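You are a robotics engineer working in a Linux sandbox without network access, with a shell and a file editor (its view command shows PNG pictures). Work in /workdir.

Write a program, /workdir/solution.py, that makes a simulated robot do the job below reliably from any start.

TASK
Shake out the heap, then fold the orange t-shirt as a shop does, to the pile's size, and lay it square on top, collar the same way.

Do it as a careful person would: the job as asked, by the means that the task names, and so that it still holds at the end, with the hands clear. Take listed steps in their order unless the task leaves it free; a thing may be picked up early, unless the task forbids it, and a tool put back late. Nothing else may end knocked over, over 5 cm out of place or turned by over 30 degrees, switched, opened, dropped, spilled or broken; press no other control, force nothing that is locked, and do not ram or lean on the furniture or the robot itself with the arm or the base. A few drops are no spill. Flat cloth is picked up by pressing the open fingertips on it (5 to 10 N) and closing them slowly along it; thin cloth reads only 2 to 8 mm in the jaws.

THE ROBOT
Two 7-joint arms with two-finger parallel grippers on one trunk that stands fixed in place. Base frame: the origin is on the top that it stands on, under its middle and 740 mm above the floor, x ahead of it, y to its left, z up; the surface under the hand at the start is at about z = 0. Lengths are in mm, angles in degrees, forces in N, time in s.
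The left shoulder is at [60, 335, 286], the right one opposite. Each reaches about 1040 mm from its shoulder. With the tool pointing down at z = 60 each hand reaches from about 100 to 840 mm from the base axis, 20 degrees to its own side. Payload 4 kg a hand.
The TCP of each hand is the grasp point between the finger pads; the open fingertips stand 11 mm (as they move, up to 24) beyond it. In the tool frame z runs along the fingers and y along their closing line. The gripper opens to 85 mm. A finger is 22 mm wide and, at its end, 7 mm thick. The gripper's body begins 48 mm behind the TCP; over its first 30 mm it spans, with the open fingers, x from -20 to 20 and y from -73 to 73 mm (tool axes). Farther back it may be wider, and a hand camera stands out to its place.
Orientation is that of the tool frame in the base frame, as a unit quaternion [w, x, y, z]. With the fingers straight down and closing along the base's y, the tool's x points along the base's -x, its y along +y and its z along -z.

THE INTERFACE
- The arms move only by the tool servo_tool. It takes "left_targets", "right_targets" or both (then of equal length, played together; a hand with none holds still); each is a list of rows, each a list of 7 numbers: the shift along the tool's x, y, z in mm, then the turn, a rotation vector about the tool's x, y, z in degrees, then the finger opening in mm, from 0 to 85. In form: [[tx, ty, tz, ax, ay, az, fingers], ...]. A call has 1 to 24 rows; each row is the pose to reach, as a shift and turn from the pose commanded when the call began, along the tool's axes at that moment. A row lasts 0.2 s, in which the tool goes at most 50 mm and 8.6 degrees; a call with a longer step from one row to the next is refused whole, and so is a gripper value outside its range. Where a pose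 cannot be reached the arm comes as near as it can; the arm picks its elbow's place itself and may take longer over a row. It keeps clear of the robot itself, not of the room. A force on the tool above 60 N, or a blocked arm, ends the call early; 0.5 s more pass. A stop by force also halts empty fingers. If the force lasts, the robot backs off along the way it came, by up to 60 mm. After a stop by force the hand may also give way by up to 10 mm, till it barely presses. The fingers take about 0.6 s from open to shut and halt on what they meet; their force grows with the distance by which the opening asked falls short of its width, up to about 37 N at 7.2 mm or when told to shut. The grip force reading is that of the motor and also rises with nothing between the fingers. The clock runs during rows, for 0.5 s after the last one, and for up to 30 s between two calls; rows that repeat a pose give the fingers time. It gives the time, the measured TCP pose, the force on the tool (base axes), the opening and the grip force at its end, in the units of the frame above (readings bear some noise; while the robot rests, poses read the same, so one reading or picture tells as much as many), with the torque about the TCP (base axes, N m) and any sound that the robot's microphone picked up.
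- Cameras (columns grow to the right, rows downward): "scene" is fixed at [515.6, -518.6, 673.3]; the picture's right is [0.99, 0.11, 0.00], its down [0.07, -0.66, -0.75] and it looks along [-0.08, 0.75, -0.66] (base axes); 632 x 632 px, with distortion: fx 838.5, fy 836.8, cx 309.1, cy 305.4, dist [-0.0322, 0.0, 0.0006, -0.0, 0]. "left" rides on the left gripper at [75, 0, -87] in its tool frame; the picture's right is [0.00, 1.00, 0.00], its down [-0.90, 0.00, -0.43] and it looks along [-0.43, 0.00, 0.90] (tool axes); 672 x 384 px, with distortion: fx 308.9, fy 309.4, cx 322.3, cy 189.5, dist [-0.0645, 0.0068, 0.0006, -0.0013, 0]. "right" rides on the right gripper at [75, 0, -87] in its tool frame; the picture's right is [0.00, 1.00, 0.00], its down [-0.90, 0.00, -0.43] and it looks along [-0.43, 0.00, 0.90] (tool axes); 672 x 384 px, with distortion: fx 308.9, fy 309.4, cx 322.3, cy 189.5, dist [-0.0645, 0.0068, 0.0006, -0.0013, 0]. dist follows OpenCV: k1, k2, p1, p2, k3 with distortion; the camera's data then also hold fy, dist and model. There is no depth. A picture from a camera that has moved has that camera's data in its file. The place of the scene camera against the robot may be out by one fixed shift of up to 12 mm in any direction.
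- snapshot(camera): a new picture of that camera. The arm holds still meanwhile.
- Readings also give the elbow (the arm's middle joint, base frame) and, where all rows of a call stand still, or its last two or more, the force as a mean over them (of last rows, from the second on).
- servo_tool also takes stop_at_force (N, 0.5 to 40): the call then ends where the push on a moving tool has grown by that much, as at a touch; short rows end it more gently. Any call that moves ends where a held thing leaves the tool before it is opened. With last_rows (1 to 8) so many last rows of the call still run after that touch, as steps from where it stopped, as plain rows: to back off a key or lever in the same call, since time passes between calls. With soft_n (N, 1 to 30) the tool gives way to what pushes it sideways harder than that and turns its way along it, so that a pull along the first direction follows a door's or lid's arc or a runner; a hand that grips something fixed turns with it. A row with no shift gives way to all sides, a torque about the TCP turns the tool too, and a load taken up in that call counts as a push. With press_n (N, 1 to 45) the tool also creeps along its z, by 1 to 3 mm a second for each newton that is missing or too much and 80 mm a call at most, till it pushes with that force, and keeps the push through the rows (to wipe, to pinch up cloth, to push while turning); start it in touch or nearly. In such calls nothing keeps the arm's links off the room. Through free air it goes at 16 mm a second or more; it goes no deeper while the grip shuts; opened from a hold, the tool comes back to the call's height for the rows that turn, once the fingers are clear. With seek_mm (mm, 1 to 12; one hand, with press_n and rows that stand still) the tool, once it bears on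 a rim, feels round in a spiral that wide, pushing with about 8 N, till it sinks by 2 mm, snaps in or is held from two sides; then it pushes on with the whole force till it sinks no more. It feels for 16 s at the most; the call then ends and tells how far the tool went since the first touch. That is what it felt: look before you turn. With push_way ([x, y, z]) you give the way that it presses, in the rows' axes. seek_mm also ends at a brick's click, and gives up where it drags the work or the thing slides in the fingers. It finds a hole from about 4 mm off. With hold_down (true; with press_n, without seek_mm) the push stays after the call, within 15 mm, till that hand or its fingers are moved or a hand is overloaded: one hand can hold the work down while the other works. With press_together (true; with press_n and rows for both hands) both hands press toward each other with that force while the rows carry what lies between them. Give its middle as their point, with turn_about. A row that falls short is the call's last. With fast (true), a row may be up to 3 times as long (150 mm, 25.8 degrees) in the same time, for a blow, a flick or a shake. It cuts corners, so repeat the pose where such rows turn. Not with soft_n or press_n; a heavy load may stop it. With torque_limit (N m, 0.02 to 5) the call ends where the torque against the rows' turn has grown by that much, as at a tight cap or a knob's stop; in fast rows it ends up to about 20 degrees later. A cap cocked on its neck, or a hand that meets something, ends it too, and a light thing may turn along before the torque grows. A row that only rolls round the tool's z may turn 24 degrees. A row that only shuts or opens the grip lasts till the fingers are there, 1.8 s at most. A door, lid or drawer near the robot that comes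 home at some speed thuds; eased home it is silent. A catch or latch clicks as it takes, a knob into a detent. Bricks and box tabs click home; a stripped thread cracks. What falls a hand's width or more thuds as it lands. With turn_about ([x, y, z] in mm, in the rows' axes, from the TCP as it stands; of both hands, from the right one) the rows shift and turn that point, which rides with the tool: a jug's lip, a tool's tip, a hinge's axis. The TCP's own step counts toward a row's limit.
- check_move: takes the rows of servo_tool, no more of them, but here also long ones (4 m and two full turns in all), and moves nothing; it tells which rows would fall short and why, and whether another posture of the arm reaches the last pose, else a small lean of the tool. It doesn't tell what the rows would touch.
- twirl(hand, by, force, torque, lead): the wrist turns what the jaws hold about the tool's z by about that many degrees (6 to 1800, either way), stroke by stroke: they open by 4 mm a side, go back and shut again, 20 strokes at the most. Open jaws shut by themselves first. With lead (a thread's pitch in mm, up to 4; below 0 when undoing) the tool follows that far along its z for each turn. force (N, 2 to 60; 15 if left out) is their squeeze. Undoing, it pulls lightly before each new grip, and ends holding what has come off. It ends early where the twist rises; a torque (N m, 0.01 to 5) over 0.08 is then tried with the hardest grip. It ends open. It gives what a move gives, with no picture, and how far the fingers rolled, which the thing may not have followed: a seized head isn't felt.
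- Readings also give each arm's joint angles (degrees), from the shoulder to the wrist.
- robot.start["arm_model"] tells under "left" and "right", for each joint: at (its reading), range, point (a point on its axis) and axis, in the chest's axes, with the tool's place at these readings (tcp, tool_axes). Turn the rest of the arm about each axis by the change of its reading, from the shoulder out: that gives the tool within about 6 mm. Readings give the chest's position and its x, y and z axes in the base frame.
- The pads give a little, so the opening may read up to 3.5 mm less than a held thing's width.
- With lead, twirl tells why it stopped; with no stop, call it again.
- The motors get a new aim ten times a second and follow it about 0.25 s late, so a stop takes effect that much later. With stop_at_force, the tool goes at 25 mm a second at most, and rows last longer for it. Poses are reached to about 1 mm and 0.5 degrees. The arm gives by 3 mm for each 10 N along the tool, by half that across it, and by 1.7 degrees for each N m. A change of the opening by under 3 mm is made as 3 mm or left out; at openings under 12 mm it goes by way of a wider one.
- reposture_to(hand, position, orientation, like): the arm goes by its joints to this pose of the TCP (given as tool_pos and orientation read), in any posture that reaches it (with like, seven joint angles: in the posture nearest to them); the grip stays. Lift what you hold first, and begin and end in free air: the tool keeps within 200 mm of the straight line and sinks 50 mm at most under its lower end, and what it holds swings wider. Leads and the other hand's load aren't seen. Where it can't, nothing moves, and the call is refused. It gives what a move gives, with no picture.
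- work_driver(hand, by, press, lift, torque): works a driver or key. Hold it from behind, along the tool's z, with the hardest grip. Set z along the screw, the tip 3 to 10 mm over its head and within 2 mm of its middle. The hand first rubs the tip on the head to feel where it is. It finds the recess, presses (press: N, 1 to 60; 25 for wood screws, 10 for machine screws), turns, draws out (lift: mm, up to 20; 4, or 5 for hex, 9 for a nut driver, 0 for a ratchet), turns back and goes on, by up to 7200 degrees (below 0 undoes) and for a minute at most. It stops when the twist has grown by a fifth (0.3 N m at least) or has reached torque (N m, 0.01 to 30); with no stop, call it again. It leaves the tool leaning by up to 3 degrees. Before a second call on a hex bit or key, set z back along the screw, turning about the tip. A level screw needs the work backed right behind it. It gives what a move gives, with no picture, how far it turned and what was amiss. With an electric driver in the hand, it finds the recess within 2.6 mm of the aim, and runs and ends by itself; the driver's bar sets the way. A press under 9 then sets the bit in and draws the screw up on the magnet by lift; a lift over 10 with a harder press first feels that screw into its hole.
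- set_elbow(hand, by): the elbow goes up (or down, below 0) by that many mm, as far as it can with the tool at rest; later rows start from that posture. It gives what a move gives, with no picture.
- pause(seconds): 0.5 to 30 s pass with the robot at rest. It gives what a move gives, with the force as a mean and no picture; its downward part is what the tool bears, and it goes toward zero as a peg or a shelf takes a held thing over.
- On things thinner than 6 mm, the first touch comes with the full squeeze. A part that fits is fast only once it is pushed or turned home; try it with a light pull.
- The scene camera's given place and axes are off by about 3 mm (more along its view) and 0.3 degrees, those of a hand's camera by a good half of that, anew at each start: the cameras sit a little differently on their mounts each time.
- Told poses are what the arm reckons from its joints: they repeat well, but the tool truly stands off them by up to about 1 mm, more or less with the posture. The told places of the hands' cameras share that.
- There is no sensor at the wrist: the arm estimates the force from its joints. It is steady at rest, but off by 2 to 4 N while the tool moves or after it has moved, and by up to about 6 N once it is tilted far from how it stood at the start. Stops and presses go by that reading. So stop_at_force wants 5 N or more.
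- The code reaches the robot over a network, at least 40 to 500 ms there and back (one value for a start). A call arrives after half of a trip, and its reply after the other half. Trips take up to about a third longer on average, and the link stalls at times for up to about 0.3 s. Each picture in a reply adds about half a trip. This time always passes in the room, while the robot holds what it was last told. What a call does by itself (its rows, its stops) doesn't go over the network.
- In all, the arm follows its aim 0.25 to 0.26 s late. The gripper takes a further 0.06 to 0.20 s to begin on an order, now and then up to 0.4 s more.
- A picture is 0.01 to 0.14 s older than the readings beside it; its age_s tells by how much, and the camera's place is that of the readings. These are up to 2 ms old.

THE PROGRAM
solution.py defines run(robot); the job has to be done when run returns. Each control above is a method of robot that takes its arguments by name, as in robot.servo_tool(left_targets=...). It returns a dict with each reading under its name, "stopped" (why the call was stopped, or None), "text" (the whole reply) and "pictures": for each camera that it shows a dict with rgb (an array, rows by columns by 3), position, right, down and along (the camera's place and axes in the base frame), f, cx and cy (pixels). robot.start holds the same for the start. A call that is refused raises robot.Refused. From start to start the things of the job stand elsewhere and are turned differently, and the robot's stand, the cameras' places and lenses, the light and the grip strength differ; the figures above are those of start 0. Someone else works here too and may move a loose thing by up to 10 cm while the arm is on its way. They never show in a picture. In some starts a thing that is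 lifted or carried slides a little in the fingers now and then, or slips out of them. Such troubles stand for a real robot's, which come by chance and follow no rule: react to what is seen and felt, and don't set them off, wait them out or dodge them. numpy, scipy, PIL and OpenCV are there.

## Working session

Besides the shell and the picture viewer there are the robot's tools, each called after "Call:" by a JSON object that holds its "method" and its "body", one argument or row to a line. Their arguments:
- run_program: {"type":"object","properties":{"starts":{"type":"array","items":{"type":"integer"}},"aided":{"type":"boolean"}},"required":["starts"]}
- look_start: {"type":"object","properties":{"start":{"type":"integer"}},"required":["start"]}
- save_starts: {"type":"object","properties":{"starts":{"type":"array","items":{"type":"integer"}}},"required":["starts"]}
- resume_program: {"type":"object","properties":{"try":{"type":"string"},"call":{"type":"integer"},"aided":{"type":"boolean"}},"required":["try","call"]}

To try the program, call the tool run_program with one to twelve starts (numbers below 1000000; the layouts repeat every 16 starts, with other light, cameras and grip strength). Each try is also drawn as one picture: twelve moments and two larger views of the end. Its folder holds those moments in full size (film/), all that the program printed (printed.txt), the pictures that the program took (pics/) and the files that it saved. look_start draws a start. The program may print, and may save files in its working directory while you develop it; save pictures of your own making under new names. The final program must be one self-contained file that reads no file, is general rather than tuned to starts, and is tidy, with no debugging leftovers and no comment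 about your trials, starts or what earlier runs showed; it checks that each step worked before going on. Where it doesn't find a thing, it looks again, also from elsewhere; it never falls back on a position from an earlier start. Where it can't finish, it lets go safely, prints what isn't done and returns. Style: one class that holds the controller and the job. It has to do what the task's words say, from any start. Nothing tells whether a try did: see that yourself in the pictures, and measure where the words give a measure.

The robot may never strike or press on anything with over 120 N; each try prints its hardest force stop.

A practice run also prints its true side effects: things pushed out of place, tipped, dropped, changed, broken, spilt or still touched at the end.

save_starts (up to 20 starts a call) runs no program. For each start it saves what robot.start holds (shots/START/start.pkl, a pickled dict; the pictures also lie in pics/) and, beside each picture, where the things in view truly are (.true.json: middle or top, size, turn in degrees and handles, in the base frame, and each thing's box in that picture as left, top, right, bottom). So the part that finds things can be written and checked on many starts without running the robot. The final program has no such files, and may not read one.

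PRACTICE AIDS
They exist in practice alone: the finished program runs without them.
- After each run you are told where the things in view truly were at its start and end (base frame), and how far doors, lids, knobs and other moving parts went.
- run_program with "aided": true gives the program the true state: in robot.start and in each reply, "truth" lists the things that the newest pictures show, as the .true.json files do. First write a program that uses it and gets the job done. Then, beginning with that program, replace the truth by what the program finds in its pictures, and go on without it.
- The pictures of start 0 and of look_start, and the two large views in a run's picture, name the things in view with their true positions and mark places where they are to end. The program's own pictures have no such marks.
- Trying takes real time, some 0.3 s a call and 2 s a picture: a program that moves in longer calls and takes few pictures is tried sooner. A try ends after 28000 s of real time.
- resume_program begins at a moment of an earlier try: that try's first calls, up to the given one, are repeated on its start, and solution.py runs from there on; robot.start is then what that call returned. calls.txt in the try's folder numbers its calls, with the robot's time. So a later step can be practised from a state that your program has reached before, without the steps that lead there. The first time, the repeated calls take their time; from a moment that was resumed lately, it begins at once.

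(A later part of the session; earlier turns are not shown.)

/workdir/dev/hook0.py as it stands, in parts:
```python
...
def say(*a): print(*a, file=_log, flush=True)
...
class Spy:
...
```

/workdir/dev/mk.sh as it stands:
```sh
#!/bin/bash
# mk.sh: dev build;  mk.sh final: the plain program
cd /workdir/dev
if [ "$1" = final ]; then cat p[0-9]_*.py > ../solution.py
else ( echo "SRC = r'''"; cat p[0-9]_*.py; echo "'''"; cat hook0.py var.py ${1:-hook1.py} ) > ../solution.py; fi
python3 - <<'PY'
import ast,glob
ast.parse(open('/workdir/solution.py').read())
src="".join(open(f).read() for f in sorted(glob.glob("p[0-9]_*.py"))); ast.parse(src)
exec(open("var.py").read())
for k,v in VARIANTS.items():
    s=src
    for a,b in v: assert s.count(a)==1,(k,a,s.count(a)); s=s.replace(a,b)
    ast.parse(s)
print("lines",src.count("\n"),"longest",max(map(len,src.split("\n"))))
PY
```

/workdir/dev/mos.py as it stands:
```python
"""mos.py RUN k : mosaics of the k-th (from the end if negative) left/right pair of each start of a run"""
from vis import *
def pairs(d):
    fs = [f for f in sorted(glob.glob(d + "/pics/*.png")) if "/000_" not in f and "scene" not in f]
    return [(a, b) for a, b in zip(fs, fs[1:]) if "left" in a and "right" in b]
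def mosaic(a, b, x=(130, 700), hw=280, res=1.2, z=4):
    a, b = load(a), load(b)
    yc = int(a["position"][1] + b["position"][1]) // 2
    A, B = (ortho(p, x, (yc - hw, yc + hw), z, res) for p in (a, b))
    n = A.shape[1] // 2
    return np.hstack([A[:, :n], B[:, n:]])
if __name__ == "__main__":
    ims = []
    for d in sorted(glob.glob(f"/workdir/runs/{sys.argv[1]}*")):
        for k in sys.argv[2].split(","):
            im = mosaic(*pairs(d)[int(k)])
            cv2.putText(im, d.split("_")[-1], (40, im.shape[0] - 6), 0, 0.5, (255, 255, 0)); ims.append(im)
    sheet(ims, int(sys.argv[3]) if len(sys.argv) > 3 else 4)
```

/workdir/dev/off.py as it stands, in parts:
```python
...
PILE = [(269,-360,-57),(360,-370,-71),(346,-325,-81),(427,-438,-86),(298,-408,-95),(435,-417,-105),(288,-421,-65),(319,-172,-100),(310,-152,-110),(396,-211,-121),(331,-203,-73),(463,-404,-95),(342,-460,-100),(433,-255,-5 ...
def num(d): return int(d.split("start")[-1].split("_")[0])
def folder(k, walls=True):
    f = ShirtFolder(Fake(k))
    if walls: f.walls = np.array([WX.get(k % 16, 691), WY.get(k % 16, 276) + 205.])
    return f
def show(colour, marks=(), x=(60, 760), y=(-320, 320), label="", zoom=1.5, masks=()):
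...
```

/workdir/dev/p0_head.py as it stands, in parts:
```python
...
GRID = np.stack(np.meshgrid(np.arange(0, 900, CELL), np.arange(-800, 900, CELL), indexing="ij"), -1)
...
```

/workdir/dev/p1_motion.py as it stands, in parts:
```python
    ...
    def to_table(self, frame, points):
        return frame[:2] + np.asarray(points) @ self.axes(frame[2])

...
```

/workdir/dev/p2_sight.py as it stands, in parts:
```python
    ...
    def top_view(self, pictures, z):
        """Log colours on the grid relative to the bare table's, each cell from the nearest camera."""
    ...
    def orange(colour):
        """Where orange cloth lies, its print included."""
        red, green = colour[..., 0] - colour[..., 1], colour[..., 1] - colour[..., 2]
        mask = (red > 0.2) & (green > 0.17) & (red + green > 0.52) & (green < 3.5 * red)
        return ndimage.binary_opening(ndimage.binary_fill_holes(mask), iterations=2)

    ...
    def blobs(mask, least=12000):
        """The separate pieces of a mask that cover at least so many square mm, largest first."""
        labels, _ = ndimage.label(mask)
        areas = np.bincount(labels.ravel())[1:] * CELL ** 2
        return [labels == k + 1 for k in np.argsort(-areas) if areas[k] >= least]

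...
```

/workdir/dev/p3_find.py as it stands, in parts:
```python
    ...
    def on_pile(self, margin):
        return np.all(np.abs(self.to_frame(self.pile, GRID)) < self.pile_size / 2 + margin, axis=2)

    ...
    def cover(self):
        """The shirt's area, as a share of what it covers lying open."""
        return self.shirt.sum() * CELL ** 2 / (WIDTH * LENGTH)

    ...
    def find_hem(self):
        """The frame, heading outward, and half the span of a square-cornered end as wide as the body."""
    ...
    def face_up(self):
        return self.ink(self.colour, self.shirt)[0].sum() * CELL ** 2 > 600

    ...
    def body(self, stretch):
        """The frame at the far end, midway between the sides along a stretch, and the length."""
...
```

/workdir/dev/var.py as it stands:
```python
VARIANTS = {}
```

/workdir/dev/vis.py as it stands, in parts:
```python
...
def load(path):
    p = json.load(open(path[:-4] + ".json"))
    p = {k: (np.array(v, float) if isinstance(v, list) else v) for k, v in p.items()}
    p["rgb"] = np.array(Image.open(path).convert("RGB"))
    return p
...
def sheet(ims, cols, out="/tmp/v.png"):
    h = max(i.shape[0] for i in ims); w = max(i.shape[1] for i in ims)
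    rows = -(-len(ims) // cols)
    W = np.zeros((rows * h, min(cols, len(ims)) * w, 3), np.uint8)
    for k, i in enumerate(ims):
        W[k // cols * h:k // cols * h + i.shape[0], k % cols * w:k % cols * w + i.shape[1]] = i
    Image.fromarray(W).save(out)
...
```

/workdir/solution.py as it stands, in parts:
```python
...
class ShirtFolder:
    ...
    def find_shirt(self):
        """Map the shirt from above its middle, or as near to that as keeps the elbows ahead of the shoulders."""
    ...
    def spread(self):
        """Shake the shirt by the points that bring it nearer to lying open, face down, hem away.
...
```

Call:
{"method": "run_program", "body": {
  "starts": [203,204,205,206,207,208,209,210,215,216,217,218]
}}

```text
start 203: the program ran to its end; ended at 187 s after 83 calls; force stops 0; side effects: none; picture: runs/027_start203/film.png
truly, at the start (base frame, mm): orange t-shirt middle [603.0, -19.0, 32.0], its own corners (two of the hem, then the upper outer ends) [[531.0, -52.0, 1.0], [596.0, -18.0, 1.0], [686.0, -93.0, 1.0], [524.0, 33.0, 1.0]], the middle of its top edge [690.0, -10.0, 5.0], 20% lying open; folded orange t-shirt middle [463.0, -404.0, 31.0], turned -95.0 degrees; blue plug middle [411.0, 226.0, 6.0], turned -179.0 degrees; yellow plug middle [444.0, 226.0, 6.0], turned -1.0 degrees; folded orange t-shirt middle [473.0, -406.0, 10.0], turned -98.0 degrees; blue plug middle [369.0, 226.0, 6.0], turned -1.0 degrees; yellow plug middle [486.0, 226.0, 6.0], turned -179.0 degrees; black plug middle [336.0, 226.0, 6.0], turned -179.0 degrees; black plug middle [294.0, 226.0, 6.0], turned -1.0 degrees; blue lead middle [390.0, 308.0, 3.0]; yellow lead middle [465.0, 308.0, 3.0]; red plug middle [261.0, 226.0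, 6.0], turned -179.0 degrees; black lead middle [315.0, 308.0, 3.0]; red plug middle [219.0, 226.0, 6.0], turned -1.0 degrees; red lead middle [240.0, 308.0, 3.0]
truly, at the end (base frame, mm): orange t-shirt middle [459.0, -404.0, 56.0], its own corners (two of the hem, then the upper outer ends) [[540.0, -405.0, 47.0], [547.0, -428.0, 51.0], [456.0, -385.0, 46.0], [485.0, -414.0, 70.0]], the middle of its top edge [573.0, -421.0, 43.0], 25% lying open; folded orange t-shirt middle [463.0, -404.0, 31.0], turned -95.0 degrees; folded orange t-shirt middle [473.0, -406.0, 10.0], turned -98.0 degrees

start 204: the program ran to its end; ended at 219 s after 105 calls; force stops 0; side effects: none; picture: runs/027_start204/film.png
truly, at the start (base frame, mm): orange t-shirt middle [536.0, -18.0, 32.0], its own corners (two of the hem, then the upper outer ends) [[458.0, -32.0, 1.0], [529.0, -16.0, 1.0], [597.0, -111.0, 1.0], [472.0, 52.0, 1.0]], the middle of its top edge [622.0, -31.0, 5.0], 21% lying open; yellow plug middle [436.0, 226.0, 6.0], turned -179.0 degrees; yellow plug middle [394.0, 226.0, 6.0], turned -1.0 degrees; blue plug middle [361.0, 226.0, 6.0], turned -179.0 degrees; blue plug middle [319.0, 226.0, 6.0], turned -1.0 degrees; black plug middle [286.0, 226.0, 6.0], turned -179.0 degrees; yellow lead middle [415.0, 308.0, 3.0]; blue lead middle [340.0, 308.0, 3.0]; black plug middle [244.0, 226.0, 6.0], turned -1.0 degrees; red plug middle [211.0, 226.0, 6.0], turned -179.0 degrees; black lead middle [265.0, 308.0, 3.0]; red plug middle [169.0, 226.0, 6.0], turned -1.0 degrees; red lead middle [190.0, 308.0, 3.0]; folded orange t-shirt middle [342.0, -460.0, 31.0], turned -100.0 degrees; folded orange t-shirt middle [352.0, -463.0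, 10.0], turned -103.0 degrees
truly, at the end (base frame, mm): orange t-shirt middle [338.0, -458.0, 55.0], its own corners (two of the hem, then the upper outer ends) [[439.0, -442.0, 46.0], [418.0, -492.0, 55.0], [321.0, -433.0, 47.0], [348.0, -492.0, 62.0]], the middle of its top edge [456.0, -480.0, 42.0], 27% lying open; folded orange t-shirt middle [342.0, -460.0, 31.0], turned -100.0 degrees

start 205: the program ran to its end; ended at 200 s after 92 calls; force stops 0; side effects: none; picture: runs/027_start205/film.png
truly, at the start (base frame, mm): orange t-shirt middle [574.0, 130.0, 32.0], its own corners (two of the hem, then the upper outer ends) [[494.0, 134.0, 1.0], [568.0, 134.0, 1.0], [613.0, 26.0, 1.0], [527.0, 212.0, 1.0]], the middle of its top edge [655.0, 99.0, 5.0], 21% lying open; folded orange t-shirt middle [433.0, -255.0, 31.0], turned -55.0 degrees; folded orange t-shirt middle [438.0, -250.0, 10.0], turned -57.0 degrees; yellow plug middle [486.0, 426.0, 6.0], turned -179.0 degrees; yellow plug middle [444.0, 426.0, 6.0], turned -1.0 degrees; blue plug middle [411.0, 426.0, 6.0], turned -179.0 degrees; blue plug middle [369.0, 426.0, 6.0], turned -1.0 degrees; yellow lead middle [465.0, 508.0, 3.0]; black plug middle [336.0, 426.0, 6.0], turned -179.0 degrees; blue lead middle [390.0, 508.0, 3.0]; black plug middle [294.0, 426.0, 6.0], turned -1.0 degrees; black lead middle [315.0, 508.0, 3.0]; red plug middle [261.0, 426.0, 6.0], turned -179.0 degrees
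truly, at the end (base frame, mm): orange t-shirt middle [429.0, -254.0, 55.0], its own corners (two of the hem, then the upper outer ends) [[489.0, -171.0, 46.0], [519.0, -231.0, 44.0], [402.0, -249.0, 46.0], [480.0, -251.0, 59.0]], the middle of its top edge [524.0, -184.0, 42.0], 28% lying open; folded orange t-shirt middle [433.0, -255.0, 31.0], turned -55.0 degrees

start 206: the program ran to its end; ended at 176 s after 82 calls; force stops 0; side effects: none; picture: runs/027_start206/film.png
truly, at the start (base frame, mm): orange t-shirt middle [513.0, -9.0, 32.0], its own corners (two of the hem, then the upper outer ends) [[434.0, -1.0, 1.0], [507.0, -5.0, 1.0], [546.0, -115.0, 1.0], [471.0, 76.0, 1.0]], the middle of its top edge [593.0, -45.0, 5.0], 21% lying open; folded orange t-shirt middle [368.0, -376.0, 31.0], turned -105.0 degrees; yellow plug middle [436.0, 276.0, 6.0], turned -179.0 degrees; folded orange t-shirt middle [378.0, -375.0, 10.0], turned -107.0 degrees; yellow plug middle [394.0, 276.0, 6.0], turned -1.0 degrees; blue plug middle [361.0, 276.0, 6.0], turned -179.0 degrees; blue plug middle [319.0, 276.0, 6.0], turned -1.0 degrees; black plug middle [286.0, 276.0, 6.0], turned -179.0 degrees; yellow lead middle [415.0, 358.0, 3.0]; black plug middle [244.0, 276.0, 6.0], turned -1.0 degrees; blue lead middle [340.0, 358.0, 3.0]; red plug middle [211.0, 276.0, 6.0], turned -179.0 degrees; black lead middle [265.0, 358.0, 3.0]; red plug middle [169.0, 276.0, 6.0], turned -1.0 degrees
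truly, at the end (base frame, mm): orange t-shirt middle [363.0, -370.0, 55.0], its own corners (two of the hem, then the upper outer ends) [[466.0, -373.0, 48.0], [446.0, -422.0, 57.0], [369.0, -348.0, 47.0], [377.0, -395.0, 56.0]], the middle of its top edge [473.0, -406.0, 43.0], 27% lying open; folded orange t-shirt middle [368.0, -376.0, 31.0], turned -105.0 degrees

start 207: the program ran to its end; ended at 186 s after 84 calls; force stops 0; side effects: none; picture: runs/027_start207/film.png
truly, at the start (base frame, mm): orange t-shirt middle [545.0, 68.0, 32.0], its own corners (two of the hem, then the upper outer ends) [[473.0, 34.0, 1.0], [538.0, 69.0, 1.0], [628.0, -6.0, 1.0], [465.0, 119.0, 1.0]], the middle of its top edge [632.0, 78.0, 5.0], 21% lying open; yellow plug middle [436.0, 276.0, 6.0], turned -179.0 degrees; yellow plug middle [394.0, 276.0, 6.0], turned -1.0 degrees; blue plug middle [361.0, 276.0, 6.0], turned -179.0 degrees; yellow lead middle [415.0, 358.0, 3.0]; blue plug middle [319.0, 276.0, 6.0], turned -1.0 degrees; blue lead middle [340.0, 358.0, 3.0]; black plug middle [286.0, 276.0, 6.0], turned -179.0 degrees; black plug middle [244.0, 276.0, 6.0], turned -1.0 degrees; black lead middle [265.0, 358.0, 3.0]; folded orange t-shirt middle [384.0, -376.0, 31.0], turned -118.0 degrees; red plug middle [211.0, 276.0, 6.0], turned -179.0 degrees; folded orange t-shirt middle [393.0, -373.0, 10.0], turned -121.0 degrees; red lead middle [190.0, 358.0, 3.0]; red plug middle [169.0, 276.0, 6.0], turned -1.0 degrees
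truly, at the end (base frame, mm): orange t-shirt middle [383.0, -377.0, 55.0], its own corners (two of the hem, then the upper outer ends) [[478.0, -396.0, 46.0], [445.0, -452.0, 51.0], [401.0, -352.0, 50.0], [414.0, -423.0, 52.0]], the middle of its top edge [484.0, -433.0, 42.0], 28% lying open; folded orange t-shirt middle [384.0, -376.0, 31.0], turned -118.0 degrees

start 208: the program ran to its end; ended at 204 s after 94 calls; force stops 0; side effects: none; picture: runs/027_start208/film.png
truly, at the start (base frame, mm): orange t-shirt middle [576.0, -36.0, 32.0], its own corners (two of the hem, then the upper outer ends) [[497.0, -29.0, 1.0], [570.0, -32.0, 1.0], [611.0, -141.0, 1.0], [532.0, 48.0, 1.0]], the middle of its top edge [656.0, -70.0, 5.0], 21% lying open; yellow plug middle [394.0, 276.0, 6.0], turned -1.0 degrees; yellow plug middle [436.0, 276.0, 6.0], turned -179.0 degrees; blue plug middle [361.0, 276.0, 6.0], turned -179.0 degrees; blue plug middle [319.0, 276.0, 6.0], turned -1.0 degrees; black plug middle [286.0, 276.0, 6.0], turned -179.0 degrees; yellow lead middle [415.0, 358.0, 3.0]; blue lead middle [340.0, 358.0, 3.0]; folded orange t-shirt middle [269.0, -360.0, 31.0], turned -57.0 degrees; black lead middle [265.0, 358.0, 3.0]; folded orange t-shirt middle [274.0, -355.0, 10.0], turned -60.0 degrees
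truly, at the end (base frame, mm): orange t-shirt middle [266.0, -363.0, 56.0], its own corners (two of the hem, then the upper outer ends) [[331.0, -307.0, 52.0], [362.0, -337.0, 51.0], [253.0, -359.0, 46.0], [293.0, -366.0, 62.0]], the middle of its top edge [362.0, -300.0, 43.0], 27% lying open; folded orange t-shirt middle [269.0, -361.0, 31.0], turned -57.0 degrees

start 209: the program ran to its end; ended at 203 s after 96 calls; force stops 0; side effects: none; picture: runs/027_start209/film.png
truly, at the start (base frame, mm): orange t-shirt middle [531.0, -15.0, 32.0], its own corners (two of the hem, then the upper outer ends) [[452.0, -10.0, 1.0], [525.0, -11.0, 1.0], [568.0, -119.0, 1.0], [486.0, 68.0, 1.0]], the middle of its top edge [612.0, -47.0, 5.0], 21% lying open; yellow plug middle [394.0, 276.0, 6.0], turned -1.0 degrees; yellow plug middle [436.0, 276.0, 6.0], turned -179.0 degrees; blue plug middle [361.0, 276.0, 6.0], turned -179.0 degrees; blue plug middle [319.0, 276.0, 6.0], turned -1.0 degrees; black plug middle [286.0, 276.0, 6.0], turned -179.0 degrees; yellow lead middle [415.0, 358.0, 3.0]; blue lead middle [340.0, 358.0, 3.0]; black lead middle [265.0, 358.0, 3.0]; red plug middle [169.0, 276.0, 6.0], turned -1.0 degrees; folded orange t-shirt middle [360.0, -370.0, 31.0], turned -71.0 degrees; folded orange t-shirt middle [369.0, -360.0, 10.0], turned -73.0 degrees
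truly, at the end (base frame, mm): orange t-shirt middle [353.0, -372.0, 56.0], its own corners (two of the hem, then the upper outer ends) [[433.0, -316.0, 49.0], [445.0, -356.0, 49.0], [323.0, -355.0, 46.0], [383.0, -394.0, 55.0]], the middle of its top edge [465.0, -334.0, 43.0], 27% lying open; folded orange t-shirt middle [360.0, -370.0, 31.0], turned -71.0 degrees

start 210: the program ran to its end; ended at 193 s after 93 calls; force stops 0; side effects: none; picture: runs/027_start210/film.png
truly, at the start (base frame, mm): orange t-shirt middle [597.0, 95.0, 32.0], its own corners (two of the hem, then the upper outer ends) [[520.0, 117.0, 1.0], [592.0, 100.0, 1.0], [611.0, -15.0, 1.0], [570.0, 186.0, 1.0]], the middle of its top edge [669.0, 46.0, 5.0], 21% lying open; yellow plug middle [486.0, 326.0, 6.0], turned -179.0 degrees; yellow plug middle [444.0, 326.0, 6.0], turned -1.0 degrees; blue plug middle [411.0, 326.0, 6.0], turned -179.0 degrees; blue plug middle [369.0, 326.0, 6.0], turned -1.0 degrees; black plug middle [336.0, 326.0, 6.0], turned -179.0 degrees; yellow lead middle [465.0, 408.0, 3.0]; blue lead middle [390.0, 408.0, 3.0]; black plug middle [294.0, 326.0, 6.0], turned -1.0 degrees; red plug middle [261.0, 326.0, 6.0], turned -179.0 degrees; black lead middle [315.0, 408.0, 3.0]; folded orange t-shirt middle [346.0, -325.0, 31.0], turned -81.0 degrees; folded orange t-shirt middle [357.0, -314.0, 10.0], turned -84.0 degrees; red plug middle [219.0, 326.0, 6.0], turned -1.0 degrees; red lead middle [240.0, 408.0, 3.0]
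truly, at the end (base frame, mm): orange t-shirt middle [343.0, -321.0, 56.0], its own corners (two of the hem, then the upper outer ends) [[417.0, -276.0, 55.0], [436.0, -331.0, 56.0], [340.0, -296.0, 63.0], [369.0, -355.0, 54.0]], the middle of its top edge [461.0, -313.0, 41.0], 26% lying open; folded orange t-shirt middle [346.0, -325.0, 31.0], turned -81.0 degrees

start 215: the program ran to its end; ended at 187 s after 85 calls; force stops 0; side effects: none; picture: runs/027_start215/film.png
truly, at the start (base frame, mm): orange t-shirt middle [602.0, 296.0, 32.0], its own corners (two of the hem, then the upper outer ends) [[525.0, 273.0, 1.0], [594.0, 298.0, 1.0], [673.0, 211.0, 1.0], [530.0, 358.0, 1.0]], the middle of its top edge [689.0, 294.0, 5.0], 21% lying open; folded orange t-shirt middle [319.0, -172.0, 31.0], turned -100.0 degrees; yellow plug middle [444.0, 526.0, 6.0], turned -1.0 degrees; yellow plug middle [486.0, 526.0, 6.0], turned -179.0 degrees; folded orange t-shirt middle [329.0, -175.0, 10.0], turned -102.0 degrees; blue plug middle [411.0, 526.0, 6.0], turned -179.0 degrees; yellow lead middle [465.0, 608.0, 3.0]; blue plug middle [369.0, 526.0, 6.0], turned -1.0 degrees; blue lead middle [390.0, 608.0, 3.0]; black plug middle [336.0, 526.0, 6.0], turned -179.0 degrees; black lead middle [315.0, 608.0, 3.0]
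truly, at the end (base frame, mm): orange t-shirt middle [307.0, -169.0, 55.0], its own corners (two of the hem, then the upper outer ends) [[407.0, -151.0, 45.0], [379.0, -219.0, 52.0], [305.0, -140.0, 49.0], [324.0, -209.0, 61.0]], the middle of its top edge [426.0, -184.0, 45.0], 27% lying open; folded orange t-shirt middle [319.0, -172.0, 31.0], turned -100.0 degrees; folded orange t-shirt middle [329.0, -175.0, 10.0], turned -102.0 degrees

start 216: the program ran to its end; ended at 480 s after 244 calls; force stops 0; side effects: none; picture: runs/027_start216/film.png
truly, at the start (base frame, mm): orange t-shirt middle [470.0, 251.0, 32.0], its own corners (two of the hem, then the upper outer ends) [[393.0, 229.0, 1.0], [463.0, 253.0, 1.0], [540.0, 165.0, 1.0], [399.0, 314.0, 1.0]], the middle of its top edge [557.0, 247.0, 5.0], 20% lying open; yellow plug middle [336.0, 476.0, 6.0], turned -179.0 degrees; yellow plug middle [294.0, 476.0, 6.0], turned -1.0 degrees; blue plug middle [261.0, 476.0, 6.0], turned -179.0 degrees; yellow lead middle [315.0, 558.0, 3.0]; blue plug middle [219.0, 476.0, 6.0], turned -1.0 degrees; folded orange t-shirt middle [310.0, -152.0, 31.0], turned -110.0 degrees; blue lead middle [240.0, 558.0, 3.0]; folded orange t-shirt middle [319.0, -149.0, 10.0], turned -113.0 degrees
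truly, at the end (base frame, mm): orange t-shirt middle [415.0, 212.0, 7.0], its own corners (two of the hem, then the upper outer ends) [[213.0, 351.0, 2.0], [230.0, 44.0, 13.0], [495.0, -16.0, 1.0], [507.0, 444.0, 1.0]], the middle of its top edge [431.0, 223.0, 2.0], 72% lying open
The shirt is not shaken out, folded or stacked: it did not come to lie open.

start 217: the program ran to its end; ended at 211 s after 95 calls; force stops 0; side effects: none; picture: runs/027_start217/film.png
truly, at the start (base frame, mm): orange t-shirt middle [544.0, 249.0, 32.0], its own corners (two of the hem, then the upper outer ends) [[465.0, 255.0, 1.0], [538.0, 253.0, 1.0], [581.0, 144.0, 1.0], [499.0, 332.0, 1.0]], the middle of its top edge [624.0, 216.0, 5.0], 21% lying open; yellow plug middle [436.0, 476.0, 6.0], turned -179.0 degrees; yellow plug middle [394.0, 476.0, 6.0], turned -1.0 degrees; folded orange t-shirt middle [396.0, -211.0, 31.0], turned -121.0 degrees; blue plug middle [361.0, 476.0, 6.0], turned -179.0 degrees; blue plug middle [319.0, 476.0, 6.0], turned -1.0 degrees; yellow lead middle [415.0, 558.0, 3.0]; folded orange t-shirt middle [404.0, -208.0, 10.0], turned -123.0 degrees; black plug middle [286.0, 476.0, 6.0], turned -179.0 degrees; blue lead middle [340.0, 558.0, 3.0]; black lead middle [265.0, 558.0, 3.0]
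truly, at the end (base frame, mm): orange t-shirt middle [395.0, -207.0, 57.0], its own corners (two of the hem, then the upper outer ends) [[473.0, -242.0, 48.0], [451.0, -284.0, 45.0], [395.0, -189.0, 46.0], [385.0, -244.0, 62.0]], the middle of its top edge [493.0, -275.0, 41.0], 27% lying open; folded orange t-shirt middle [396.0, -211.0, 31.0], turned -121.0 degrees; folded orange t-shirt middle [404.0, -208.0, 10.0], turned -123.0 degrees

start 218: the program ran to its end; ended at 223 s after 94 calls; force stops 0; side effects: none; picture: runs/027_start218/film.png
truly, at the start (base frame, mm): orange t-shirt middle [466.0, 149.0, 32.0], its own corners (two of the hem, then the upper outer ends) [[389.0, 168.0, 1.0], [461.0, 154.0, 1.0], [485.0, 40.0, 1.0], [436.0, 239.0, 1.0]], the middle of its top edge [540.0, 103.0, 5.0], 21% lying open; yellow plug middle [386.0, 426.0, 6.0], turned -179.0 degrees; yellow plug middle [344.0, 426.0, 6.0], turned -1.0 degrees; blue plug middle [311.0, 426.0, 6.0], turned -179.0 degrees; folded orange t-shirt middle [331.0, -203.0, 31.0], turned -73.0 degrees; yellow lead middle [365.0, 508.0, 3.0]; folded orange t-shirt middle [341.0, -192.0, 10.0], turned -76.0 degrees; blue lead middle [290.0, 508.0, 3.0]
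truly, at the end (base frame, mm): orange t-shirt middle [330.0, -203.0, 55.0], its own corners (two of the hem, then the upper outer ends) [[412.0, -161.0, 50.0], [422.0, -200.0, 56.0], [328.0, -176.0, 59.0], [372.0, -212.0, 56.0]], the middle of its top edge [438.0, -172.0, 43.0], 27% lying open; folded orange t-shirt middle [331.0, -203.0, 31.0], turned -73.0 degrees; folded orange t-shirt middle [341.0, -192.0, 10.0], turned -76.0 degrees
```

```bash
cd /workdir/dev; cat > seq.py <<'EOF'
"""seq.py RUN starts [cols] [slice]: top views of every look of a plain run, with what the program makes of it"""
from off import *
import os
def looks(d):
    files=[x for x in sorted(glob.glob(d+"/pics/*.png"),key=lambda x:int(x.split("/")[-1].split("_")[0])) if "/000_" not in x and "scene" not in x]
    out=[];i=0
    while i<len(files):
        n=2 if "left" in files[i] else 1
        out.append(files[i:i+n]); i+=n
    return out
def state(d,fs):
    f=folder(num(d)); p=PILE[num(d)%16]; f.pile=np.array([p[0],p[1],p[2]+90.]); f.pile_size=np.array([227,187.])
    pics=[load(x) for x in fs]
    f.colour,_=f.top_view(pics,6 if len(fs)==2 else 55); f.cam=np.mean([p["position"][:2] for p in pics],axis=0)
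    b=f.blobs(f.orange(f.colour)&~f.on_pile(6))
    if b and len(fs)==2: f.shirt=b[0]; f.place=GRID[b[0]].mean(axis=0)
    return f
if __name__=="__main__":
    ims=[]; sel=sys.argv[2].split(",")
    for d in sorted(glob.glob(f"/workdir/runs/{sys.argv[1]}*"),key=lambda d:(d.split("/")[-1][:3],num(d))):
        if sel!=["all"] and str(num(d)) not in sel: continue
        L=list(enumerate(looks(d)))
        for k,fs in (eval(sys.argv[4]) if len(sys.argv)>4 else L[2:]):
            f=state(d,fs); Zm=float(os.environ.get("Z",1))
            if len(fs)==2:
                hem,half=f.find_hem(); m=f.place; marks=[] if hem is None else [f.to_table(hem,[[0,half],[0,-half]])]
                try: ln=f.body(200)[1]
                except Exception: ln=0
                lab=f"{num(d)}:{k} c{f.cover():.2f} L{ln:.0f}"+("" if hem is None else f" h{hem[2]:.0f}")+(" up" if f.face_up() else "")
                ims.append(show(f.colour,marks,x=(m[0]-270,m[0]+270),y=(m[1]-270,m[1]+270),zoom=Zm,label=lab))
            else:
                m=f.pile[:2]
                ims.append(show(f.colour,[f.to_table(f.pile,np.array([[1,1],[1,-1],[-1,-1],[-1,1]])*[114.5,94.5])],x=(m[0]-170,m[0]+170),y=(m[1]-170,m[1]+170),zoom=Zm*1.58,label=f"{num(d)}:{k}"))
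    sheet(ims,int(sys.argv[3]) if len(sys.argv)>3 else 7)
EOF
python seq.py 027 216 7; ls ../runs/027_start216/pics | wc -l; cat ../runs/027_start216/printed.txt; awk '{printf "%s:%s%s ", $1,$2,substr($4,1,3)}' ../runs/027_start216/calls.txt
```

```text
144
The shirt is not shaken out, folded or stacked: it did not come to lie open.
1:3.0rep 2:5.7rep 3:11.1ser 4:16.4rep 5:18.3rep 6:18.8sna 7:19.6sna 8:23.0ser 9:25.5rep 10:27.0rep 11:27.6sna 12:31.3ser 13:31.8sna 14:32.6sna 15:36.2ser 16:38.2ser 17:41.5ser 18:42.7ser 19:46.9ser 20:52.8ser 21:55.2ser 22:56.7ser 23:59.3ser 24:65.0ser 25:68.3ser 26:71.2ser 27:73.6rep 28:75.9rep 29:76.3sna 30:77.1sna 31:80.6ser 32:81.8ser 33:83.7ser 34:86.8ser 35:88.8rep 36:89.3sna 37:90.0sna 38:93.5ser 39:94.7ser 40:96.6ser 41:99.6ser 42:101.6rep 43:102.1sna 44:102.8sna 45:106.3ser 46:107.5ser 47:109.3ser 48:113.0ser 49:115.2rep 50:115.7sna 51:116.5sna 52:120.8ser 53:122.0ser 54:124.3ser 55:127.3ser 56:129.4rep 57:129.8sna 58:130.6sna 59:134.3ser 60:135.4ser 61:137.2ser 62:141.0ser 63:143.0rep 64:143.6sna 65:144.3sna 66:147.7ser 67:148.9ser 68:151.5ser 69:154.3ser 70:154.8sna 71:155.4sna 72:159.0ser 73:160.3ser 74:162.2ser 75:165.8ser 76:169.3rep 77:169.8sna 78:170.5sna 79:174.1ser 80:176.0ser 81:178.3ser 82:181.4ser 83:183.6rep 84:184.1sna 85:184.8sna 86:188.4ser 87:189.7ser 88:191.7ser 89:194.8ser 90:196.9rep 91:197.5sna 92:198.2sna 93:200.0ser 94:201.9ser 95:204.1ser 96:204.5sna 97:205.2sna 98:208.8ser 99:210.0ser 100:211.9ser 101:215.7ser 102:217.8rep 103:218.4sna 104:219.1sna 105:223.5ser 106:224.7ser 107:226.6ser 108:229.5ser 109:231.6rep 110:232.2sna 111:232.8sna 112:236.3ser 113:237.5ser 114:239.3ser 115:242.4ser 116:244.4rep 117:245.0sna 118:245.7sna 119:249.4ser 120:250.6ser 121:252.4ser 122:256.1ser 123:259.0rep 124:259.5sna 125:260.2sna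 126:263.9ser 127:265.0ser 128:266.8ser 129:270.0ser 130:272.1rep 131:272.6sna 132:273.4sna 133:277.1ser 134:278.3ser 135:280.1ser 136:283.2ser 137:285.3rep 138:285.9sna 139:286.6sna 140:290.0ser 141:291.2ser 142:293.0ser 143:296.1ser 144:298.3rep 145:298.7sna 146:299.5sna 147:302.9ser 148:304.0ser 149:306.0ser 150:309.1ser 151:311.4rep 152:311.9sna 153:312.6sna 154:316.2ser 155:317.4ser 156:319.3ser 157:322.4ser 158:324.6rep 159:325.0sna 160:325.7sna 161:329.2ser 162:330.4ser 163:332.4ser 164:335.5ser 165:337.6rep 166:338.2sna 167:338.9sna 168:340.6ser 169:342.6ser 170:344.7ser 171:345.2sna 172:345.9sna 173:349.4ser 174:350.6ser 175:352.4ser 176:355.5ser 177:357.6rep 178:358.0sna 179:358.7sna 180:362.6ser 181:363.7ser 182:365.5ser 183:368.6ser 184:370.8rep 185:371.3sna 186:372.0sna 187:375.5ser 188:376.8ser 189:378.6ser 190:381.7ser 191:383.8rep 192:384.3sna 193:385.0sna 194:388.4ser 195:389.5ser 196:391.4ser 197:394.4ser 198:396.4rep 199:396.9sna 200:397.6sna 201:401.3ser 202:402.5ser 203:404.3ser 204:407.4ser 205:409.5rep 206:410.0sna 207:410.7sna 208:414.2ser 209:415.4ser 210:417.2ser 211:420.3ser 212:422.5rep 213:423.0sna 214:423.8sna 215:427.4ser 216:428.6ser 217:430.4ser 218:433.5ser 219:435.6rep 220:436.1sna 221:436.8sna 222:440.2ser 223:441.4ser 224:443.2ser 225:446.2ser 226:448.4rep 227:448.9sna 228:449.6sna 229:453.3ser 230:454.4ser 231:456.2ser 232:459.2ser 233:461.3rep 234:461.8sna 235:462.6sna 236:466.4ser 237:467.6ser 238:469.4ser 239:472.4ser 240:474.5rep 241:475.0sna 242:475.8sna 243:477.5ser 244:479.4ser 
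```

View /tmp/v.png

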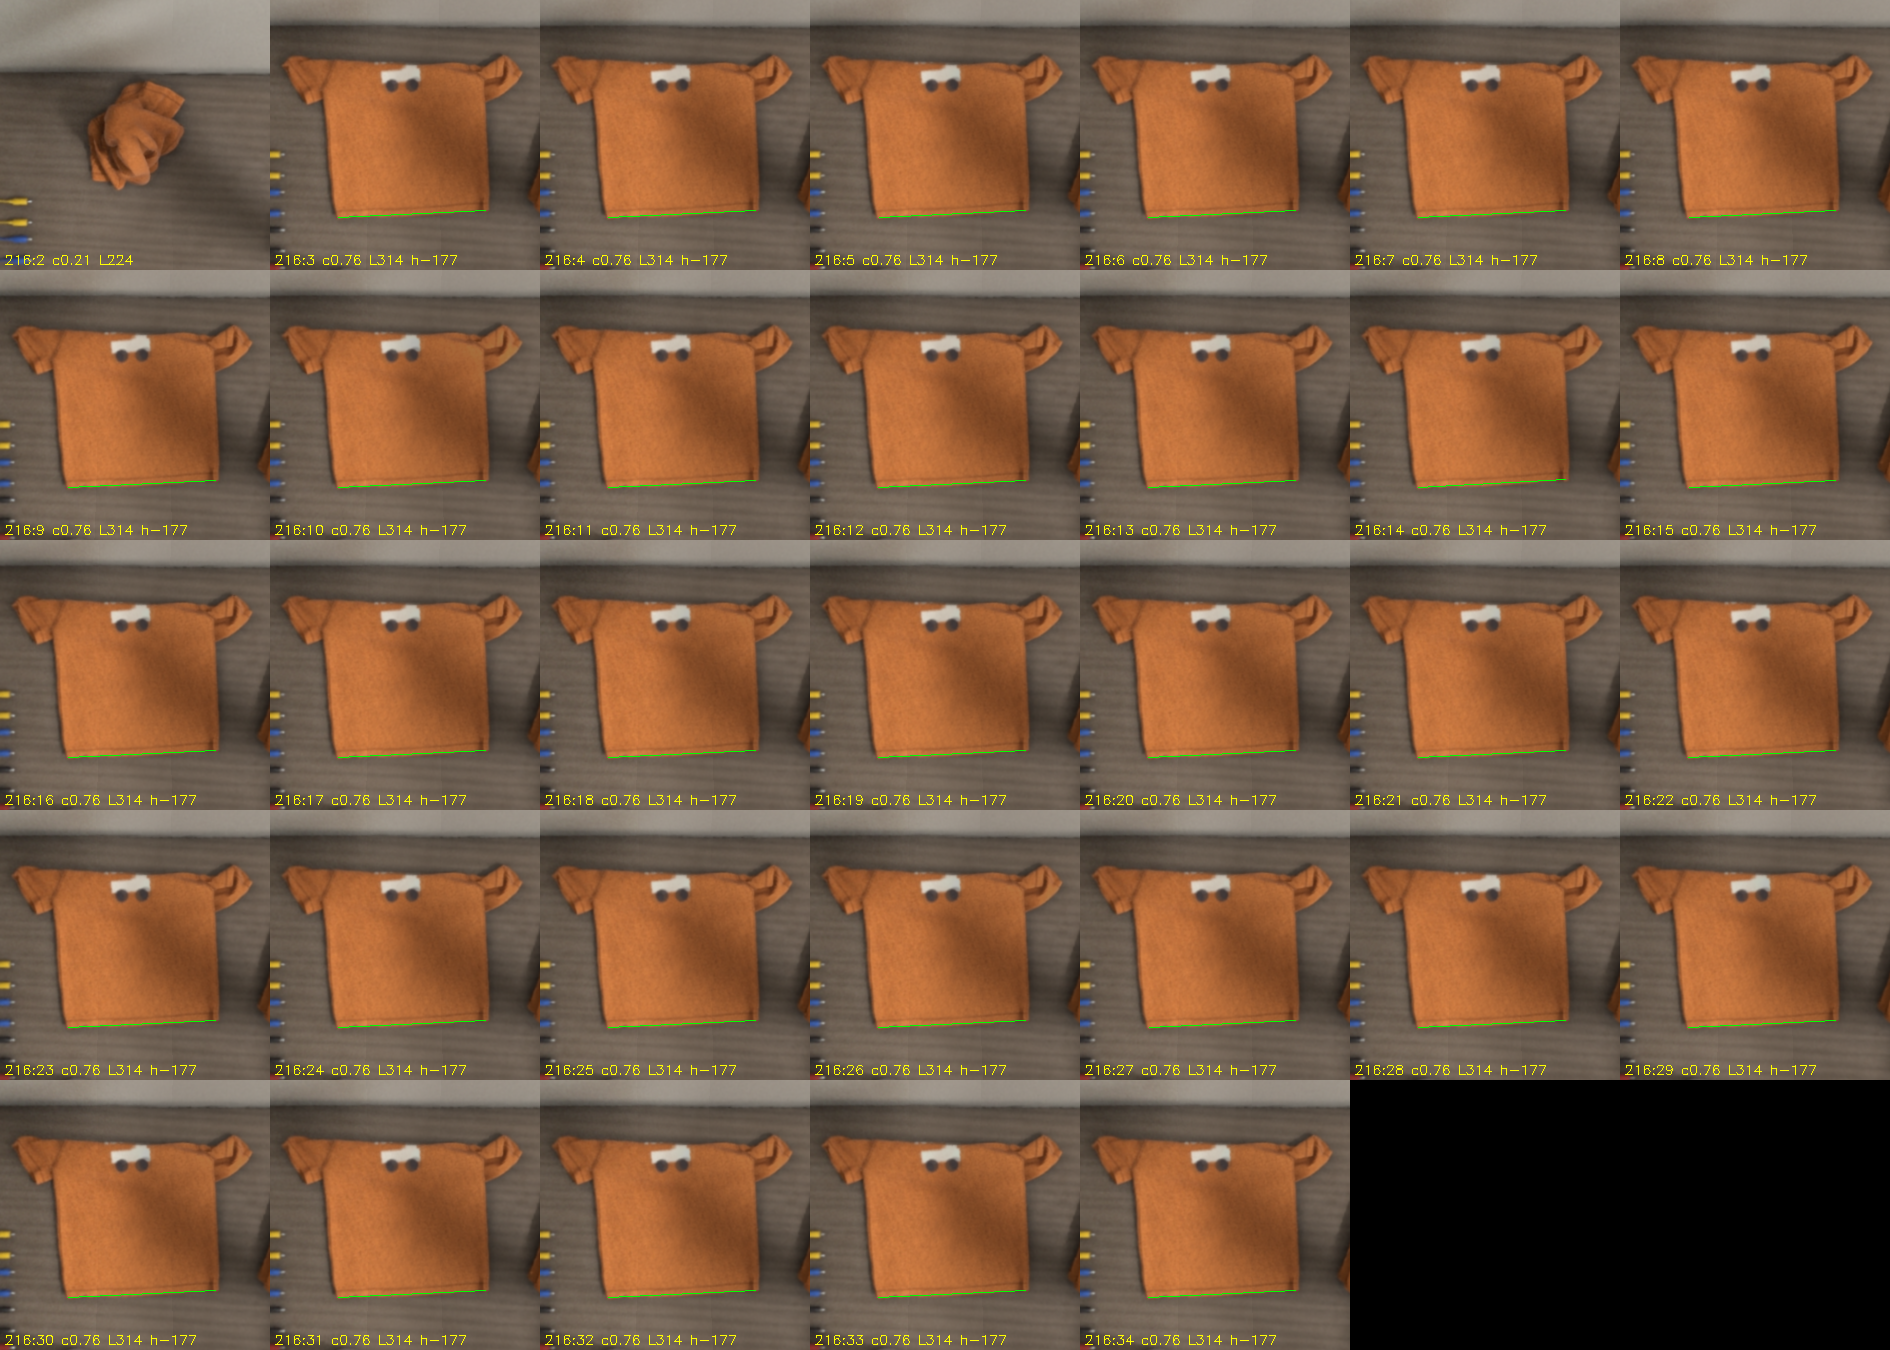

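View /workdir/runs/027_start216/film.png

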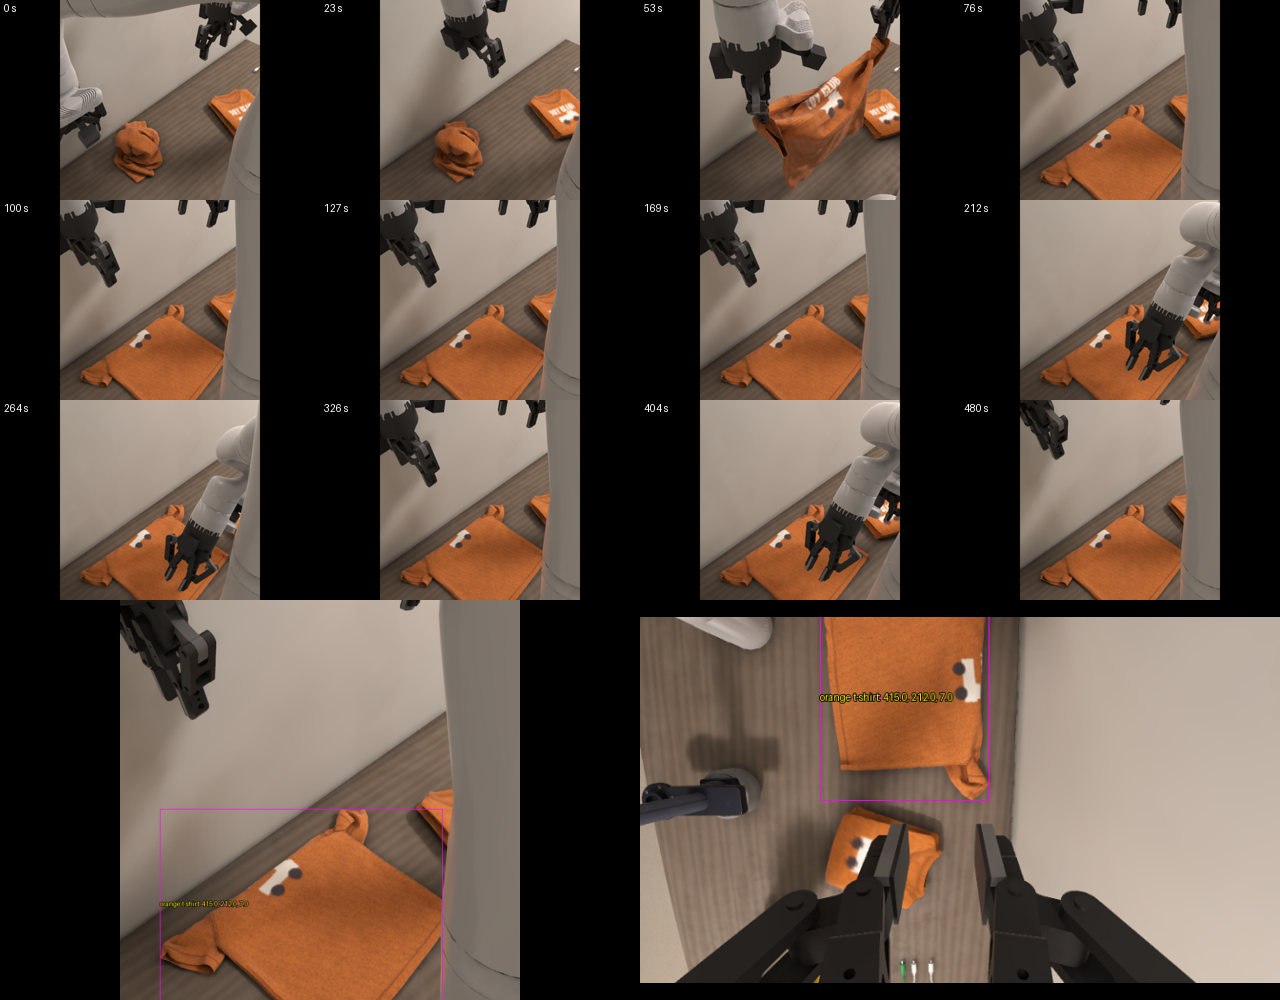

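```bash
cd /workdir/dev; cp ../solution.py old/final027.py; ls; cat > hook_r.py <<'EOF'
exec(compile(SRC, "sol", "exec"))
def run(robot):
    np.set_printoptions(precision=1, suppress=True, legacy="1.25")
    f = ShirtFolder(Spy(robot))
    f.walls = np.array([596., 690]); f.pile = np.array([311, -150, -20.]); f.pile_size = np.array([226., 187]); f.pile_top = 38
    f.lane = np.array([530, 213., 0]); f.place = np.array([415., 212])
    f.find_shirt()
    try: f.spread()
    except Exception: say(traceback.format_exc()[-600:]); say(f.reading["text"]); say(f.pose)
EOF
bash mk.sh hook_r.py
```

```text
a.py
base.py
dry.py
e.py
ed.py
hmap.py
hook0.py
hook1.py
hook_res.py
judge.py
kin.py
mk.sh
mos.py
neat.py
off.py
offs.py
old
own.py
p0_head.py
p1_motion.py
p2_sight.py
p3_find.py
p4_hand.py
p5_job.py
posture.py
raw.py
rep.py
s1.py
see.py
seq.py
sm.sh
stage.py
states.py
stops.sh
survey_view.py
t_hem.py
t_lean.py
t_mid.py
t_pack.py
var.py
vis.py
x_check.py
lines 825 longest 115
```

Call:
{"method": "resume_program", "body": {
  "try": "027_start216",
  "call": 28
}}

```text
start 216: the program ran to its end; ended at 83 s after 4 calls; force stops 0; side effects: none; picture: runs/028_start216/film.png
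truly, at the start (base frame, mm): orange t-shirt middle [470.0, 251.0, 32.0], its own corners (two of the hem, then the upper outer ends) [[393.0, 229.0, 1.0], [463.0, 253.0, 1.0], [540.0, 165.0, 1.0], [399.0, 314.0, 1.0]], the middle of its top edge [557.0, 247.0, 5.0], 20% lying open; yellow plug middle [336.0, 476.0, 6.0], turned -179.0 degrees; yellow plug middle [294.0, 476.0, 6.0], turned -1.0 degrees; blue plug middle [261.0, 476.0, 6.0], turned -179.0 degrees; yellow lead middle [315.0, 558.0, 3.0]; blue plug middle [219.0, 476.0, 6.0], turned -1.0 degrees; folded orange t-shirt middle [310.0, -152.0, 31.0], turned -110.0 degrees; blue lead middle [240.0, 558.0, 3.0]; folded orange t-shirt middle [319.0, -149.0, 10.0], turned -113.0 degrees
truly, at the end (base frame, mm): orange t-shirt middle [415.0, 212.0, 7.0], its own corners (two of the hem, then the upper outer ends) [[213.0, 351.0, 2.0], [230.0, 44.0, 13.0], [495.0, -16.0, 1.0], [507.0, 444.0, 1.0]], the middle of its top edge [431.0, 223.0, 2.0], 72% lying open; blue plug middle [219.0, 476.0, 6.0], turned -1.0 degrees; blue plug middle [261.0, 476.0, 6.0], turned -179.0 degrees; black plug middle [186.0, 476.0, 6.0], turned -179.0 degrees; yellow plug middle [294.0, 476.0, 6.0], turned -1.0 degrees; black plug middle [144.0, 476.0, 6.0], turned -1.0 degrees; yellow plug middle [336.0, 476.0, 6.0], turned -179.0 degrees; red plug middle [111.0, 476.0, 6.0], turned -179.0 degrees; folded orange t-shirt middle [310.0, -152.0, 31.0], turned -110.0 degrees; folded orange t-shirt middle [319.0, -149.0, 10.0], turned -113.0 degrees; red plug middle [69.0, 476.0, 6.0], turned -1.0 degrees; blue lead middle [240.0, 558.0, 3.0]; black lead middle [165.0, 558.0, 3.0]; yellow lead middle [315.0, 558.0, 3.0];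 red lead middle [90.0, 558.0, 3.0]
```

```bash
cd /workdir/runs; ls -d 028*; cut -c1-600 028*/log.txt
```

```text
028_start216
#1 [2s t=77.5] servo find_shirt/look/hover n=3 | 420,364,462 F0,2,1 w85.1 E119,350,702 J-13,8,0,70,-10,104,102 | 420,60,461 F0,-1,0 w84.9 E246,-231,650 J30,31,-32,42,10,103,36 
#2 snap left look
#3 snap right look
#4 [9s t=82.3] servo spread/spread_by_hem/pinch n=6 | 230,319,226 F-1,-2,0 w32.0 E100,326,705 J16,6,-33,130,25,74,25 | 228,68,210 F1,0,0 w32.0 E189,-210,668 J45,25,-34,98,19,60,7  STOP left hand out of reach, approached as far as the arm can: row 4 (row 4: the arm would meet the other arm; short by 21.0 mm and 3.0 degrees)
Traceback (most recent call last):
  File "solution.py", line 860, in run
    try: f.spread()
         ~~~~~~~~^^
  File "sol", line 630, in spread
  File "sol", line 607, in spread_by_hem
  File "sol", line 537, in pinch
  File "sol", line 185, in move
  File "sol", line 196, in play
  File "sol", line 207, in command
RuntimeError: left hand out of reach, approached as far as the arm can

clock: 82.3
left_tool_pos: [229.6, 318.7, 226.1]
left_orientation: [-0.207, 0.69, -0.663, -0.205]
left_ft_force: [-0.7, -1.6, -0.3]
left_moment: [0.38, -0.25, -0.12]
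left_width: 32.0
left_grasp_force: 0.0
left_joint angles: [15.5, 5.8, -33.3, 130.2, 25.1, 74.1, 25.0]
left_elbow: [99.9, 326.0, 705.2]
left hand out of reach, approached as far as the arm can: row 4 (row 4: the arm would meet the other arm; short by 21.0 mm and 3.0 degrees)
right_tool_pos: [228.2, 68.4, 209.8]
right_orientation: [0.016, 0.689, 0.724, 0.021]
right_ft_force: [1.1, 0.0, -0.3]
right_moment: [-0.08, -0.08, 0.33]
right_width: 32.0
right_grasp_force: 0.1
right_joint angles: [45.0, 25.2, -33.8, 98.3, 19.0, 60.5, 7.4]
right_elbow: [189.2, -210.1, 668.0]
left joints allow a turn about the tool's z of: [150.0, -200.0]
right joints allow a turn about the tool's z of: [50.0, -200.0]
chest position: [-0.0, 0.1, 285.8]
chest axes: [[1.0, 0.0, 0.0], [0.0, 1.0, 0.0], [0.0, 0.0, 1.0]]
[[229.4 332.1 206.2  92.3  -0.5  33.9  32. ]
 [229.5  68.6 185.8 -87.2   3.    0.5  32. ]]
```

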